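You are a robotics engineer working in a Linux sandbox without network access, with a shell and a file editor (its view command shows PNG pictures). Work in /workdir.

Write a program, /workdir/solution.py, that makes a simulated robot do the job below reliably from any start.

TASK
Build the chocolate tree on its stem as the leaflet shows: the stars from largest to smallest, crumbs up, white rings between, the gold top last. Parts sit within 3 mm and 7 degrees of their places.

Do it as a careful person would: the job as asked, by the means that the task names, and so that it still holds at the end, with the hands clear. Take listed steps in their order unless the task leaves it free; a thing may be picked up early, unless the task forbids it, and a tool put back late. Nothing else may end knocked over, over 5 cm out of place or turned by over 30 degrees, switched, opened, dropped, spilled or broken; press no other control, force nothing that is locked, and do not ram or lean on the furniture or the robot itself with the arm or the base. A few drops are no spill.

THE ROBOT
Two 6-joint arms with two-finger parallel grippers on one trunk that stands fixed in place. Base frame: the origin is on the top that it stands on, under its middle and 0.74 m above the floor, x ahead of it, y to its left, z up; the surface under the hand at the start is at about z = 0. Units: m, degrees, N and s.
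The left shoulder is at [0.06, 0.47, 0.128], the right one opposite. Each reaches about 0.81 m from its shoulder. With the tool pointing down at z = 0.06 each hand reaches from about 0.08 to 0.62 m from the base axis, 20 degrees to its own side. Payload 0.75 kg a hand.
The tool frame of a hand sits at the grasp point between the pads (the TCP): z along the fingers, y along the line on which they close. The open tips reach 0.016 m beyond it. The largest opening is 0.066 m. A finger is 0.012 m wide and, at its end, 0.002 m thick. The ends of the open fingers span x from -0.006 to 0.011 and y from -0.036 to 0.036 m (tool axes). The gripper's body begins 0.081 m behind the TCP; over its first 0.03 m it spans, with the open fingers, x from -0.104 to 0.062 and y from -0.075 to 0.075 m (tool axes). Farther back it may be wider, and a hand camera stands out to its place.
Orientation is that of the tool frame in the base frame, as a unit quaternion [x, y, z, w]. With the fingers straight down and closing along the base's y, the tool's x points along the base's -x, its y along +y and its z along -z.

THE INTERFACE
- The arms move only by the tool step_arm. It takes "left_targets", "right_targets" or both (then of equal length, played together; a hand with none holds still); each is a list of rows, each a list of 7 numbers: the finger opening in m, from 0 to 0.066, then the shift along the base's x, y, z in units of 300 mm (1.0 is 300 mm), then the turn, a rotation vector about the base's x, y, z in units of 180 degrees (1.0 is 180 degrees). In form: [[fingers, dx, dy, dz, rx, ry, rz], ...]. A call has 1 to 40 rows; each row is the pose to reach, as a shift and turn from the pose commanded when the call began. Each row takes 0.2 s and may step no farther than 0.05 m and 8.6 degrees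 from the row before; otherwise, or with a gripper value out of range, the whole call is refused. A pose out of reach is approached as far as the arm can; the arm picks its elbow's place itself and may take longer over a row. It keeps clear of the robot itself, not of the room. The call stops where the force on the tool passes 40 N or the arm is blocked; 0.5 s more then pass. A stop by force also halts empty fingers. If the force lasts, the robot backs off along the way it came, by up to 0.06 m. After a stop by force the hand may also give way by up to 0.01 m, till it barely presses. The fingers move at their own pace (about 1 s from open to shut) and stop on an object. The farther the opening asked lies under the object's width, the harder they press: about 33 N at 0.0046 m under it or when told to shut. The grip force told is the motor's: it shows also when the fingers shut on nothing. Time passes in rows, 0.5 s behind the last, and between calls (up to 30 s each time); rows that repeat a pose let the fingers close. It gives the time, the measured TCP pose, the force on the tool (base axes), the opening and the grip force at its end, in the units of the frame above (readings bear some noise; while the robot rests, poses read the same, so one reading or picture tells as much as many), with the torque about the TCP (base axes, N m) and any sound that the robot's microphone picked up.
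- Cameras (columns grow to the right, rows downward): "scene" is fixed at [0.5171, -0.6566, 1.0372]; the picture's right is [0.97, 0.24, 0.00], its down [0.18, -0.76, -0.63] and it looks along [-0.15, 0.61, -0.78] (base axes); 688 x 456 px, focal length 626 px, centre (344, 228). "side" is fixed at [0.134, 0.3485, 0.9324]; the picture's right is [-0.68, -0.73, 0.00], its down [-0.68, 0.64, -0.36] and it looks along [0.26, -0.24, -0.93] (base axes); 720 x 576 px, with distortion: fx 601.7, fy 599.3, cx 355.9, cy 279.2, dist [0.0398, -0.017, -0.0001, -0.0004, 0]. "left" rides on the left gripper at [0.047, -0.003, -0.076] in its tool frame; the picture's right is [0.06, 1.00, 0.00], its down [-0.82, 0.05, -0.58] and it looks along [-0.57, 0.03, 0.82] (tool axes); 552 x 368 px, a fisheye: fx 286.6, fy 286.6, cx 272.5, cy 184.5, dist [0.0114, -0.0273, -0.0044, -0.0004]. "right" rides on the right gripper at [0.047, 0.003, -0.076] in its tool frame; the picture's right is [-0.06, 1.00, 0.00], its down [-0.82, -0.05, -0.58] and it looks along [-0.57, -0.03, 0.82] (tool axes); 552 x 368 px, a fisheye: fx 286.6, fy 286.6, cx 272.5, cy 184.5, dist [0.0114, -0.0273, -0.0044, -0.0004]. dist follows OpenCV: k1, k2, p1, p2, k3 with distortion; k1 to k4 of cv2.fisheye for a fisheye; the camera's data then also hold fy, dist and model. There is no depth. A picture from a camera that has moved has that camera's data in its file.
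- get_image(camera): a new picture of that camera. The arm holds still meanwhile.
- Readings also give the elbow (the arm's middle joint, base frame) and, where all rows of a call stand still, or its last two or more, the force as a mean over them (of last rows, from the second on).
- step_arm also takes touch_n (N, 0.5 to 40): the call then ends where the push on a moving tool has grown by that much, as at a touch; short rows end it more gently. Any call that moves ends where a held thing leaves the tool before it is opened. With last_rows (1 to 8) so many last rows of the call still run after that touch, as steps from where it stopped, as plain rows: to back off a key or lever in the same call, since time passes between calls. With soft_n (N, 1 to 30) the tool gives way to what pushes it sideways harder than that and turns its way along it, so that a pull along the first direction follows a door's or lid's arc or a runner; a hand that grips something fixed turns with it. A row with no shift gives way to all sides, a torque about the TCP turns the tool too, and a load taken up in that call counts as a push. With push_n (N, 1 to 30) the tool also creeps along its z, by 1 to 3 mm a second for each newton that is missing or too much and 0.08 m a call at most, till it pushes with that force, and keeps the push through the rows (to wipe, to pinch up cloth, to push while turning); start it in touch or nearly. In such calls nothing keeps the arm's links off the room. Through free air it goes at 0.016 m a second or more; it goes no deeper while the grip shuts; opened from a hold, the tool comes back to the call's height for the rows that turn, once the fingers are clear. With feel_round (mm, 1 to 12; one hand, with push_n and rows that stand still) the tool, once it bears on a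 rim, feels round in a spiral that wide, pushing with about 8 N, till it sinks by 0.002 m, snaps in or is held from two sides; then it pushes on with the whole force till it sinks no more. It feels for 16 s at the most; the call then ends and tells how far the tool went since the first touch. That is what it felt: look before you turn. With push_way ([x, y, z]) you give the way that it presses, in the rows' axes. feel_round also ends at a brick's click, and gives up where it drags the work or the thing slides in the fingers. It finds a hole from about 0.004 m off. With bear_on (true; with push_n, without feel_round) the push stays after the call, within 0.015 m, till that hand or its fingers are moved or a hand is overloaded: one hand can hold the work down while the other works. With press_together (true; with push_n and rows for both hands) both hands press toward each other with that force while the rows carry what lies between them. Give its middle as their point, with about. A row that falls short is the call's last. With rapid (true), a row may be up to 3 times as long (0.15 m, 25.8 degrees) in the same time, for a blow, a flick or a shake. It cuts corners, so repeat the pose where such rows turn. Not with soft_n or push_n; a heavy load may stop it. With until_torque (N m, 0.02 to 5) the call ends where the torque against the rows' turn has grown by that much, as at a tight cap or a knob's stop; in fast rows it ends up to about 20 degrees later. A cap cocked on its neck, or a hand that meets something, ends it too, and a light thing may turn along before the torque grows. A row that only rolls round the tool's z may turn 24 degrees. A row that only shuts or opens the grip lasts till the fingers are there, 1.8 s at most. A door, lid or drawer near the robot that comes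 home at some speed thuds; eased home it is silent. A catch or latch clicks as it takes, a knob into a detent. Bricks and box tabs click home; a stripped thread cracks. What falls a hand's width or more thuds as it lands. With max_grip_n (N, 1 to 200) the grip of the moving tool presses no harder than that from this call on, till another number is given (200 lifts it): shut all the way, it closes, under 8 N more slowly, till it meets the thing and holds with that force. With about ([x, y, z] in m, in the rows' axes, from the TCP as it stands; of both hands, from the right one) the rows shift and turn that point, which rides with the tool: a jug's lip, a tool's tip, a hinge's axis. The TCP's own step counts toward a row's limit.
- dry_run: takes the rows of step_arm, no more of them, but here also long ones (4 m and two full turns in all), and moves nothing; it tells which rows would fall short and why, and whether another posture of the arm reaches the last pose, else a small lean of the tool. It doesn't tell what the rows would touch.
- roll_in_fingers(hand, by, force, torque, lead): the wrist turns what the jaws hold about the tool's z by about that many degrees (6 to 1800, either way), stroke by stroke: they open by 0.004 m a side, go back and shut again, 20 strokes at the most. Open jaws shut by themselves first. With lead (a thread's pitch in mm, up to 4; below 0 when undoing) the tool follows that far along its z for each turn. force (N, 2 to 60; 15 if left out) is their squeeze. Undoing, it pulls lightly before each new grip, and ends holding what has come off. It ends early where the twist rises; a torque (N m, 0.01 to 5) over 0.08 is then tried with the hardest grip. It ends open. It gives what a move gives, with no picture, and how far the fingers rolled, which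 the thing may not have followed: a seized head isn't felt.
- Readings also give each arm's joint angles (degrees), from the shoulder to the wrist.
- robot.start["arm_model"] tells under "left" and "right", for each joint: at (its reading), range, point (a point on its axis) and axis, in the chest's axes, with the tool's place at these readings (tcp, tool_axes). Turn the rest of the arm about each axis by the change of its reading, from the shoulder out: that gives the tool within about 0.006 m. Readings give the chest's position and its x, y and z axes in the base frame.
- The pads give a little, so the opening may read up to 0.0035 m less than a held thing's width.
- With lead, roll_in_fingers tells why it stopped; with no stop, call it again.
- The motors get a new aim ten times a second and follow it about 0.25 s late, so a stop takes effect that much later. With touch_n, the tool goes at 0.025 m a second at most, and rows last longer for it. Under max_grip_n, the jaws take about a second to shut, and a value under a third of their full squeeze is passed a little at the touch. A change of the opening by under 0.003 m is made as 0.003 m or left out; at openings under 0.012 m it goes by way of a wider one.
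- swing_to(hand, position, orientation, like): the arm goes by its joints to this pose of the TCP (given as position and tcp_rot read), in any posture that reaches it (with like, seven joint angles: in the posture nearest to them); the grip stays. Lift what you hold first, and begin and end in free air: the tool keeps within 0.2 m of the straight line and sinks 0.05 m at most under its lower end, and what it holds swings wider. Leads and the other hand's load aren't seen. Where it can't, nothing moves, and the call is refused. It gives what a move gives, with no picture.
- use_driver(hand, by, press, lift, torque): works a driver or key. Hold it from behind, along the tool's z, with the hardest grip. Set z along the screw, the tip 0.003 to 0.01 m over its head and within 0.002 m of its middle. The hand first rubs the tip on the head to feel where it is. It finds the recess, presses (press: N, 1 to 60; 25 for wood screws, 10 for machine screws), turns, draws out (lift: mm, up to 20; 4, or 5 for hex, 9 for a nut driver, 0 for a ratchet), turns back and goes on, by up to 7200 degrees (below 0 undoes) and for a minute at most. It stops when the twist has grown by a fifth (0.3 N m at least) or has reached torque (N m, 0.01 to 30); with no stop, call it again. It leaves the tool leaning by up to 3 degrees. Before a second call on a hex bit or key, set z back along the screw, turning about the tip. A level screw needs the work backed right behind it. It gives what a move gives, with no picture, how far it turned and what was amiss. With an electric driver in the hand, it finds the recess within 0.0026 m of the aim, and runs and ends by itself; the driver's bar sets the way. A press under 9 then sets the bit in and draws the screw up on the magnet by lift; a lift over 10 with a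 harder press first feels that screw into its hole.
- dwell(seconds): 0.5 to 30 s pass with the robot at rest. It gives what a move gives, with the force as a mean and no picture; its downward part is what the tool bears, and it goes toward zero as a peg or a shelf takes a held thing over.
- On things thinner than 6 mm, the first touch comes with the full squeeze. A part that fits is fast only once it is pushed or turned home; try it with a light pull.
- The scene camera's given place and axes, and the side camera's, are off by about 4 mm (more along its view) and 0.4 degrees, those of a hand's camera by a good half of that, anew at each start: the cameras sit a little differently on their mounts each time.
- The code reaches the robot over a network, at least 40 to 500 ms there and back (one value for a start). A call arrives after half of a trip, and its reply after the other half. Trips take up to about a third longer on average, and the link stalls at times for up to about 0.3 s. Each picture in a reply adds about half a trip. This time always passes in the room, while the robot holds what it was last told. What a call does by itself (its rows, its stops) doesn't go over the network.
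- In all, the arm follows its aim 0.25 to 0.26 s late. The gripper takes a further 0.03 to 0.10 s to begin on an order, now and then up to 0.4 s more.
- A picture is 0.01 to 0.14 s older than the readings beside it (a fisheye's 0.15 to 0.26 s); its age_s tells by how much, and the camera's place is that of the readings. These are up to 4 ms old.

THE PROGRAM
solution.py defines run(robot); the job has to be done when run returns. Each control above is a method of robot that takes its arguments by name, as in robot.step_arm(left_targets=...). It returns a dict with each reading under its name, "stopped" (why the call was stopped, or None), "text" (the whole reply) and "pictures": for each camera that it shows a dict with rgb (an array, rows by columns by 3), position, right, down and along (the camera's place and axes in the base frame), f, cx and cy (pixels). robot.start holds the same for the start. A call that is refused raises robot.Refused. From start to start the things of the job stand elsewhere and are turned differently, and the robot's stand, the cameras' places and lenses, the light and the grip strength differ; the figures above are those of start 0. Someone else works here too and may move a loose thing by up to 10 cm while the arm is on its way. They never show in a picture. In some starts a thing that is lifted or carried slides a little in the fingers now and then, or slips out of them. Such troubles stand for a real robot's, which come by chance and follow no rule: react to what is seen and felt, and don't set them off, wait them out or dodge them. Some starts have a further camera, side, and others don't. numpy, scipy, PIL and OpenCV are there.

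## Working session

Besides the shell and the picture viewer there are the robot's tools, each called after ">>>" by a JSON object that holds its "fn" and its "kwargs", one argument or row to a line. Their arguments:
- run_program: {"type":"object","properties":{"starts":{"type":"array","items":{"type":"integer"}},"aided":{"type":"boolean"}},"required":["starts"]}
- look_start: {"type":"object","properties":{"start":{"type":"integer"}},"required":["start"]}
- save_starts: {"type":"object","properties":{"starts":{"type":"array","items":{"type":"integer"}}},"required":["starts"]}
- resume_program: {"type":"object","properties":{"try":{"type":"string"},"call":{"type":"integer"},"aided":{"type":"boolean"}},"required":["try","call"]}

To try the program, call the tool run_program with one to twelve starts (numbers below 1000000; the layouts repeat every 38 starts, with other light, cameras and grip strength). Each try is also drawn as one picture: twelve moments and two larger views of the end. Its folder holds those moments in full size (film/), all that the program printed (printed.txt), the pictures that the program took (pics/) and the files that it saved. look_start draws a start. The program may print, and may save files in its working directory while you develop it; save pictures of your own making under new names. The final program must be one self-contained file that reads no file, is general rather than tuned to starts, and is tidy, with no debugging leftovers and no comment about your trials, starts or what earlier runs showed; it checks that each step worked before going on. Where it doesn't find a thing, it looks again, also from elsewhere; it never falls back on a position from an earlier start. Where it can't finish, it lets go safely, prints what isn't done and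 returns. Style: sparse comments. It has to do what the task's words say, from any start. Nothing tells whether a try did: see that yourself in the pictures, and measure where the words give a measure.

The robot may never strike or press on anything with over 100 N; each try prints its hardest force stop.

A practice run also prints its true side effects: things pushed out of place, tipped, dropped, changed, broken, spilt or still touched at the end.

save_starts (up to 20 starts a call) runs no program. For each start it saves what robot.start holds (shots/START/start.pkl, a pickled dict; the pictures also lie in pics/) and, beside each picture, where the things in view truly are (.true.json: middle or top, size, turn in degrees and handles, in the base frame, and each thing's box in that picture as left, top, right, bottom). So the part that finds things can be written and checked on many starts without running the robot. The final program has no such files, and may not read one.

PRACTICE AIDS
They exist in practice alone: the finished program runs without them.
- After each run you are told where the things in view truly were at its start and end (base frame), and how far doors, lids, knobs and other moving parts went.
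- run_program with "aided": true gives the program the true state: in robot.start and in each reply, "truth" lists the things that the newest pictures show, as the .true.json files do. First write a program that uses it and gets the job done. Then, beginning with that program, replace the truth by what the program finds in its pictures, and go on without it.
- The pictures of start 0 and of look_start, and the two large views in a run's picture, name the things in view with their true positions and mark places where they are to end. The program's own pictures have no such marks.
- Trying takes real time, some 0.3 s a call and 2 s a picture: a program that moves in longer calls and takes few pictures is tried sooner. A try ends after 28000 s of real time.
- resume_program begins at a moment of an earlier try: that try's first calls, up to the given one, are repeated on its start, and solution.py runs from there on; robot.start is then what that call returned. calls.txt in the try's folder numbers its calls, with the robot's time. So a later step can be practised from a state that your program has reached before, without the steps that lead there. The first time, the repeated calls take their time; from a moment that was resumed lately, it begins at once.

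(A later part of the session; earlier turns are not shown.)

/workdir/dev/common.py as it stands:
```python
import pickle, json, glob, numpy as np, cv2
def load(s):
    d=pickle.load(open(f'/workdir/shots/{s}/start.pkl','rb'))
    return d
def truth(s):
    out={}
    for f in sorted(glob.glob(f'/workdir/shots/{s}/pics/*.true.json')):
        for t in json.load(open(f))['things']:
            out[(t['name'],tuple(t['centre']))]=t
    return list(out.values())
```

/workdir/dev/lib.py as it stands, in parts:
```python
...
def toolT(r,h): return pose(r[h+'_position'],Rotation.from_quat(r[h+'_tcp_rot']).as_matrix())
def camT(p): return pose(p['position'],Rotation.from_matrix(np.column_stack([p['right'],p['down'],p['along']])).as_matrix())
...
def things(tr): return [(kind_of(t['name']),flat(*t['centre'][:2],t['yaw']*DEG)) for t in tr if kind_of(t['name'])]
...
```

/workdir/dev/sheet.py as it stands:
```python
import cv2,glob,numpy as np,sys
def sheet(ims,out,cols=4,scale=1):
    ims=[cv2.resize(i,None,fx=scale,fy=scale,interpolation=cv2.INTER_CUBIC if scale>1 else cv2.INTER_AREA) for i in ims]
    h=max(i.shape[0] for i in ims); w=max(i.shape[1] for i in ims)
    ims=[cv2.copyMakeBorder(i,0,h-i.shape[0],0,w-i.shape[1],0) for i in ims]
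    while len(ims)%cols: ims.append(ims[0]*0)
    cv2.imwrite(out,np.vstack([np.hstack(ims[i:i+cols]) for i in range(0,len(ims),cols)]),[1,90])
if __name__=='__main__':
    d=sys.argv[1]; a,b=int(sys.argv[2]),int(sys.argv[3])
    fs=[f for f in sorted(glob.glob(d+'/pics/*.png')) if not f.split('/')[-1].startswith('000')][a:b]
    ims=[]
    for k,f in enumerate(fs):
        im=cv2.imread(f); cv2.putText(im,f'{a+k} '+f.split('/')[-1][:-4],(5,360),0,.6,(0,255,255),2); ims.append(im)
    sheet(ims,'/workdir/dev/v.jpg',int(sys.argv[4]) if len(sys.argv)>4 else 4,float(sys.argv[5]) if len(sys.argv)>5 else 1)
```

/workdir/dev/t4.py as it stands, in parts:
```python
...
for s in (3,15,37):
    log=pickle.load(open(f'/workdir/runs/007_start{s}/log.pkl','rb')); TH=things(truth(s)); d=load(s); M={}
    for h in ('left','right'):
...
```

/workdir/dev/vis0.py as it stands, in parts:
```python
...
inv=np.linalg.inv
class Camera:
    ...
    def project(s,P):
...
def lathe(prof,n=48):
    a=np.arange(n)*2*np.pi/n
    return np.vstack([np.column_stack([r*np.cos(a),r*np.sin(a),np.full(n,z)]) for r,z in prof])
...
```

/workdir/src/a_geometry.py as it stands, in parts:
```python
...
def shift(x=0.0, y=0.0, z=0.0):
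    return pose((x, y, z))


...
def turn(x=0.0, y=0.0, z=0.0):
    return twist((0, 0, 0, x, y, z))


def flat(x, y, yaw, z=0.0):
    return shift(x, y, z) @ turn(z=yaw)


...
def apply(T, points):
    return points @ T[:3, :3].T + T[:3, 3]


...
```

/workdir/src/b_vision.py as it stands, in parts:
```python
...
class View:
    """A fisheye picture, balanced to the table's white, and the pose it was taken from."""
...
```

```bash
cd /workdir/dev; cat > t6.py <<'E'
from lib import *
sh={1:np.array([.06,.47]),-1:np.array([.06,-.47])}
for s in range(38):
    TH=things(truth(s)); T=[T for k,T in TH if k is STAND][0]
    lf=[t for t in truth(s) if 'leaflet' in t['name']][0]; L=inv(flat(*lf['centre'][:2],(lf['yaw']+90)*DEG))
    near=[]
    for k,P in TH:
        p=apply(L,P[:3,3]); d=np.maximum(abs(p[:2])-[.096,.21],0); near.append((round(norm(d),3),k.name,np.round(p[:2],2).tolist()))
    far=max((min(norm(P[:2,3]-v) for v in sh.values()),k.name) for k,P in TH if k is not STAND)
    med=[P for k,P in TH if k is MEDIUM][0]
    print(s,'stem',T[:2,3],'L %.2f R %.2f'%(norm(T[:2,3]-sh[1]),norm(T[:2,3]-sh[-1])),'far %.2f %s'%far,'med',med[:2,3],min(near))
E
python3 t6.py
```

```text
0 stem [0.33 0.1 ] L 0.46 R 0.64 far 0.62 white ring med [0.3  0.24] (np.float64(0.071), 'white ring', [-0.17, -0.2])
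1 stem [0.34 0.15] L 0.42 R 0.68 far 0.59 white ring med [0.24 0.45] (np.float64(0.066), 'smallest star', [-0.16, 0.09])
2 stem [ 0.16 -0.  ] L 0.48 R 0.48 far 0.49 white ring med [0.17 0.3 ] (np.float64(0.055), 'white ring', [-0.15, 0.12])
3 stem [ 0.22 -0.02] L 0.51 R 0.48 far 0.50 white ring med [0.16 0.3 ] (np.float64(0.05), 'white ring', [-0.15, 0.07])
4 stem [ 0.26 -0.06] L 0.57 R 0.45 far 0.54 white ring med [0.3  0.15] (np.float64(0.057), 'white ring', [-0.15, 0.16])
5 stem [0.34 0.05] L 0.51 R 0.59 far 0.61 white ring med [0.17 0.35] (np.float64(0.039), 'white ring', [-0.14, 0.09])
6 stem [0.24 0.1 ] L 0.41 R 0.59 far 0.52 gold top med [0.21 0.41] (np.float64(0.067), 'gold top', [-0.16, -0.22])
7 stem [ 0.31 -0.06] L 0.59 R 0.48 far 0.46 white ring med [0.17 0.25] (np.float64(0.077), 'white ring', [-0.17, 0.17])
8 stem [0.3  0.04] L 0.49 R 0.56 far 0.51 white ring med [0.17 0.24] (np.float64(0.046), 'gold top', [-0.13, -0.25])
9 stem [ 0.27 -0.01] L 0.52 R 0.51 far 0.54 white ring med [0.21 0.26] (np.float64(0.063), 'white ring', [-0.16, -0.07])
10 stem [0.28 0.13] L 0.40 R 0.64 far 0.53 gold top med [0.25 0.41] (np.float64(0.076), 'white ring', [-0.17, 0.01])
11 stem [ 0.2  -0.01] L 0.50 R 0.48 far 0.51 white ring med [0.17 0.31] (np.float64(0.064), 'white ring', [-0.16, 0.09])
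12 stem [0.14 0.01] L 0.47 R 0.48 far 0.39 white ring med [0.06 0.31] (np.float64(0.048), 'white ring', [-0.14, 0.14])
13 stem [ 0.17 -0.  ] L 0.49 R 0.48 far 0.41 white ring med [0.16 0.29] (np.float64(0.076), 'gold top', [-0.13, -0.28])
14 stem [0.24 0.01] L 0.50 R 0.51 far 0.55 white ring med [0.14 0.29] (np.float64(0.093), 'smallest star', [-0.16, 0.28])
15 stem [0.29 0.05] L 0.47 R 0.57 far 0.48 white ring med [0.25 0.27] (np.float64(0.067), 'white ring', [-0.14, -0.26])
16 stem [0.28 0.04] L 0.49 R 0.56 far 0.53 white ring med [0.2  0.32] (np.float64(0.072), 'white ring', [-0.17, 0.06])
17 stem [ 0.32 -0.01] L 0.55 R 0.53 far 0.47 white ring med [0.29 0.2 ] (np.float64(0.047), 'white ring', [-0.14, -0.21])
18 stem [0.32 0.1 ] L 0.45 R 0.63 far 0.58 white ring med [0.2  0.32] (np.float64(0.052), 'white ring', [-0.15, 0.12])
19 stem [0.21 0.  ] L 0.49 R 0.49 far 0.55 white ring med [0.09 0.25] (np.float64(0.055), 'white ring', [-0.15, 0.09])
20 stem [0.27 0.13] L 0.40 R 0.64 far 0.58 white ring med [0.21 0.46] (np.float64(0.061), 'white ring', [-0.16, 0.14])
21 stem [0.33 0.09] L 0.47 R 0.62 far 0.51 gold top med [0.21 0.42] (np.float64(0.036), 'white ring', [-0.13, 0.22])
22 stem [0.23 0.04] L 0.47 R 0.53 far 0.47 white ring med [0.16 0.33] (np.float64(0.096), 'gold top', [-0.19, -0.24])
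23 stem [0.28 0.04] L 0.48 R 0.56 far 0.49 white ring med [0.2  0.34] (np.float64(0.082), 'white ring', [-0.18, -0.02])
24 stem [0.33 0.13] L 0.44 R 0.66 far 0.55 white ring med [0.23 0.46] (np.float64(0.083), 'white ring', [-0.18, -0.18])
25 stem [ 0.17 -0.  ] L 0.48 R 0.48 far 0.51 white ring med [0.14 0.31] (np.float64(0.087), 'white ring', [-0.18, -0.06])
26 stem [ 0.28 -0.08] L 0.59 R 0.45 far 0.54 white ring med [0.24 0.27] (np.float64(0.054), 'white ring', [-0.15, -0.15])
27 stem [0.33 0.08] L 0.47 R 0.61 far 0.50 white ring med [0.26 0.43] (np.float64(0.098), 'white ring', [0.0, 0.31])
28 stem [0.33 0.09] L 0.47 R 0.62 far 0.56 white ring med [0.15 0.34] (np.float64(0.056), 'white ring', [-0.14, 0.25])
29 stem [0.28 0.12] L 0.41 R 0.63 far 0.54 white ring med [0.23 0.49] (np.float64(0.078), 'smallest star', [-0.17, 0.2])
30 stem [0.23 0.04] L 0.46 R 0.54 far 0.53 white ring med [0.19 0.34] (np.float64(0.041), 'white ring', [-0.14, -0.01])
31 stem [0.29 0.04] L 0.49 R 0.56 far 0.49 white ring med [0.11 0.32] (np.float64(0.075), 'white ring', [-0.17, -0.04])
32 stem [0.23 0.02] L 0.48 R 0.52 far 0.49 white ring med [0.15 0.32] (np.float64(0.071), 'white ring', [-0.17, -0.11])
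33 stem [0.22 0.08] L 0.42 R 0.57 far 0.54 white ring med [0.23 0.4 ] (np.float64(0.067), 'white ring', [-0.16, 0.11])
34 stem [0.26 0.02] L 0.49 R 0.53 far 0.56 white ring med [0.21 0.38] (np.float64(0.06), 'white ring', [-0.16, -0.18])
35 stem [ 0.13 -0.02] L 0.50 R 0.45 far 0.50 white ring med [0.11 0.3 ] (np.float64(0.059), 'white ring', [-0.16, -0.13])
36 stem [0.29 0.04] L 0.49 R 0.56 far 0.48 white ring med [0.16 0.3 ] (np.float64(0.05), 'white ring', [-0.15, -0.18])
37 stem [0.26 0.03] L 0.48 R 0.54 far 0.57 white ring med [0.17 0.24] (np.float64(0.057), 'white ring', [-0.15, -0.07])
```

```bash
cd /workdir/dev; cat > t7.py <<'E'
from lib import *
import vis0
log=pickle.load(open('/workdir/runs/007_start3/log.pkl','rb')); D=pickle.load(open('an6.pkl','rb'))
ims=[]
def rings(cam,im,sc):
    for (x,y) in ((.06,.47),(.06,-.47),(0,0)):
        for r,z,c in ((.06,0,(0,255,0)),(.1,0,(0,255,255)),(.06,.08,(255,0,0)),(.06,.16,(0,0,255))):
            P=lathe([(r,z)],60)+[x,y,0]; P=apply(inv(cam.T),P)
            for q in cam.project(P[P[:,2]>.05]): cv2.circle(im,tuple(np.int32(np.clip(q*sc,-1e4,1e4))),1,c,-1)
for s,c in ((12,'scene'),(28,'scene'),(12,'side'),(35,'side'),(20,'side'),(11,'scene')):
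    p=load(s)['pictures'][c]; cam=vis0.Camera(p); im=(255*(p['rgb'][:,:,::-1]/255)**.7).astype(np.uint8).copy(); rings(cam,im,1); ims.append(im)
sheet(ims,'v.jpg',3,.92)
E
python3 t7.py
```

```text
(no output)
```

View /workdir/dev/v.jpg

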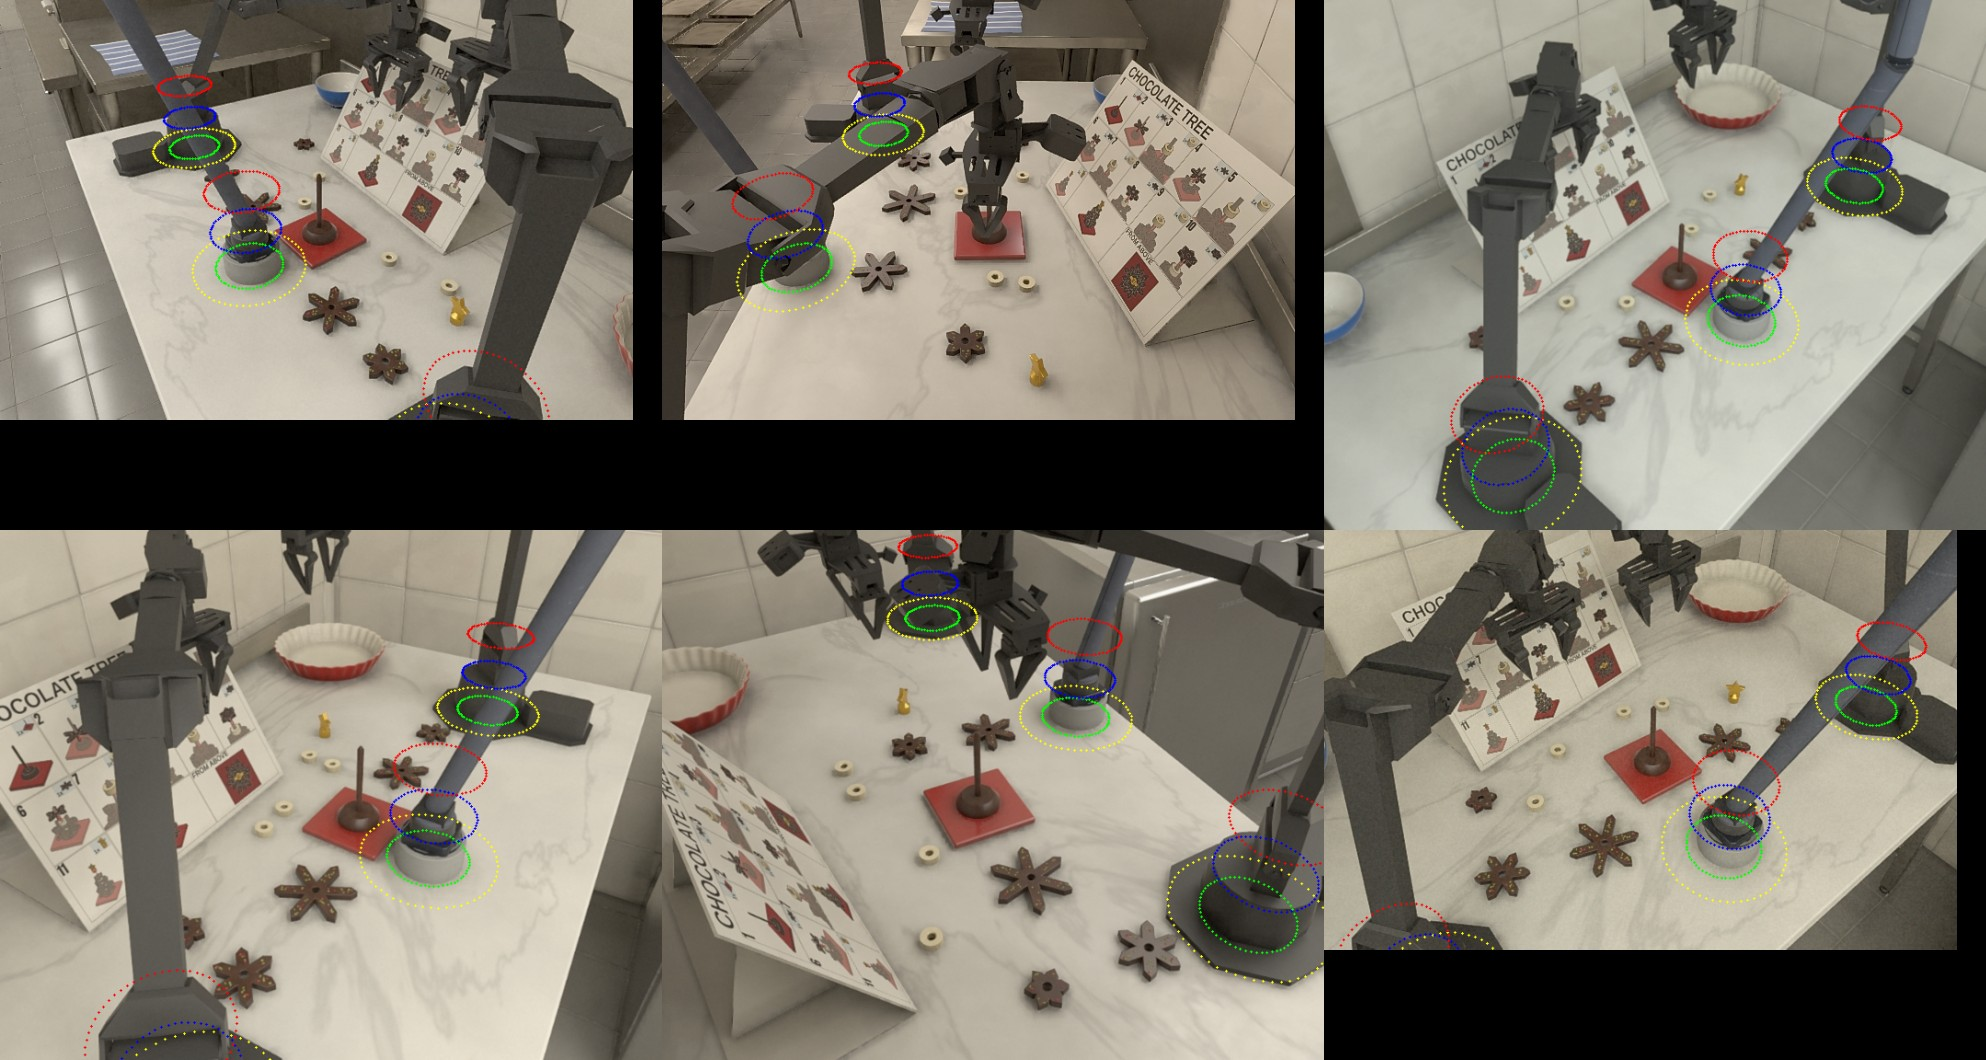

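```bash
cd /workdir/dev; cat > t8.py <<'E'
from lib import *
D=pickle.load(open('an6.pkl','rb')); ims=[]
for s,k in ((3,1),(15,1),(37,13),(3,13)):
    log=pickle.load(open(f'/workdir/runs/007_start{s}/log.pkl','rb')); d=load(s); h=log[2*k][1]; p=log[2*k+1][2]['pictures'][h]
    M=inv(toolT(d,h))@camT(d['pictures'][h]); v=View(p,D[s,k][4]@inv(M),M,.066)
    lf=[t for t in truth(s) if 'leaflet' in t['name']][0]; L=flat(*lf['centre'][:2],(lf['yaw']+90)*DEG)@shift(x=-.096)@turn(y=-63*DEG)
    u,w=np.meshgrid(np.arange(.22,-.22,-.0005),np.arange(.16,-.02,-.0005))
    px=v.project(apply(L,np.dstack([w,u,0*u]))); im=cv2.remap(np.clip(v.rgb[:,:,::-1]*200,0,255).astype(np.uint8),np.float32(px),None,cv2.INTER_LINEAR)
    for y in np.arange(-.2,.21,.05): cv2.putText(im,'%d'%round(y*1e3),(int((.22-y)*2000),355),0,.4,(0,255,0)); im[::6,int((.22-y)*2000)]=(0,255,0)
    for z in (0,.05,.1): im[int((.16-z)*2000),::6]=(0,255,0)
    ims.append(im)
sheet(ims,'v.jpg',2)
E
python3 t8.py
```

```text
(no output)
```

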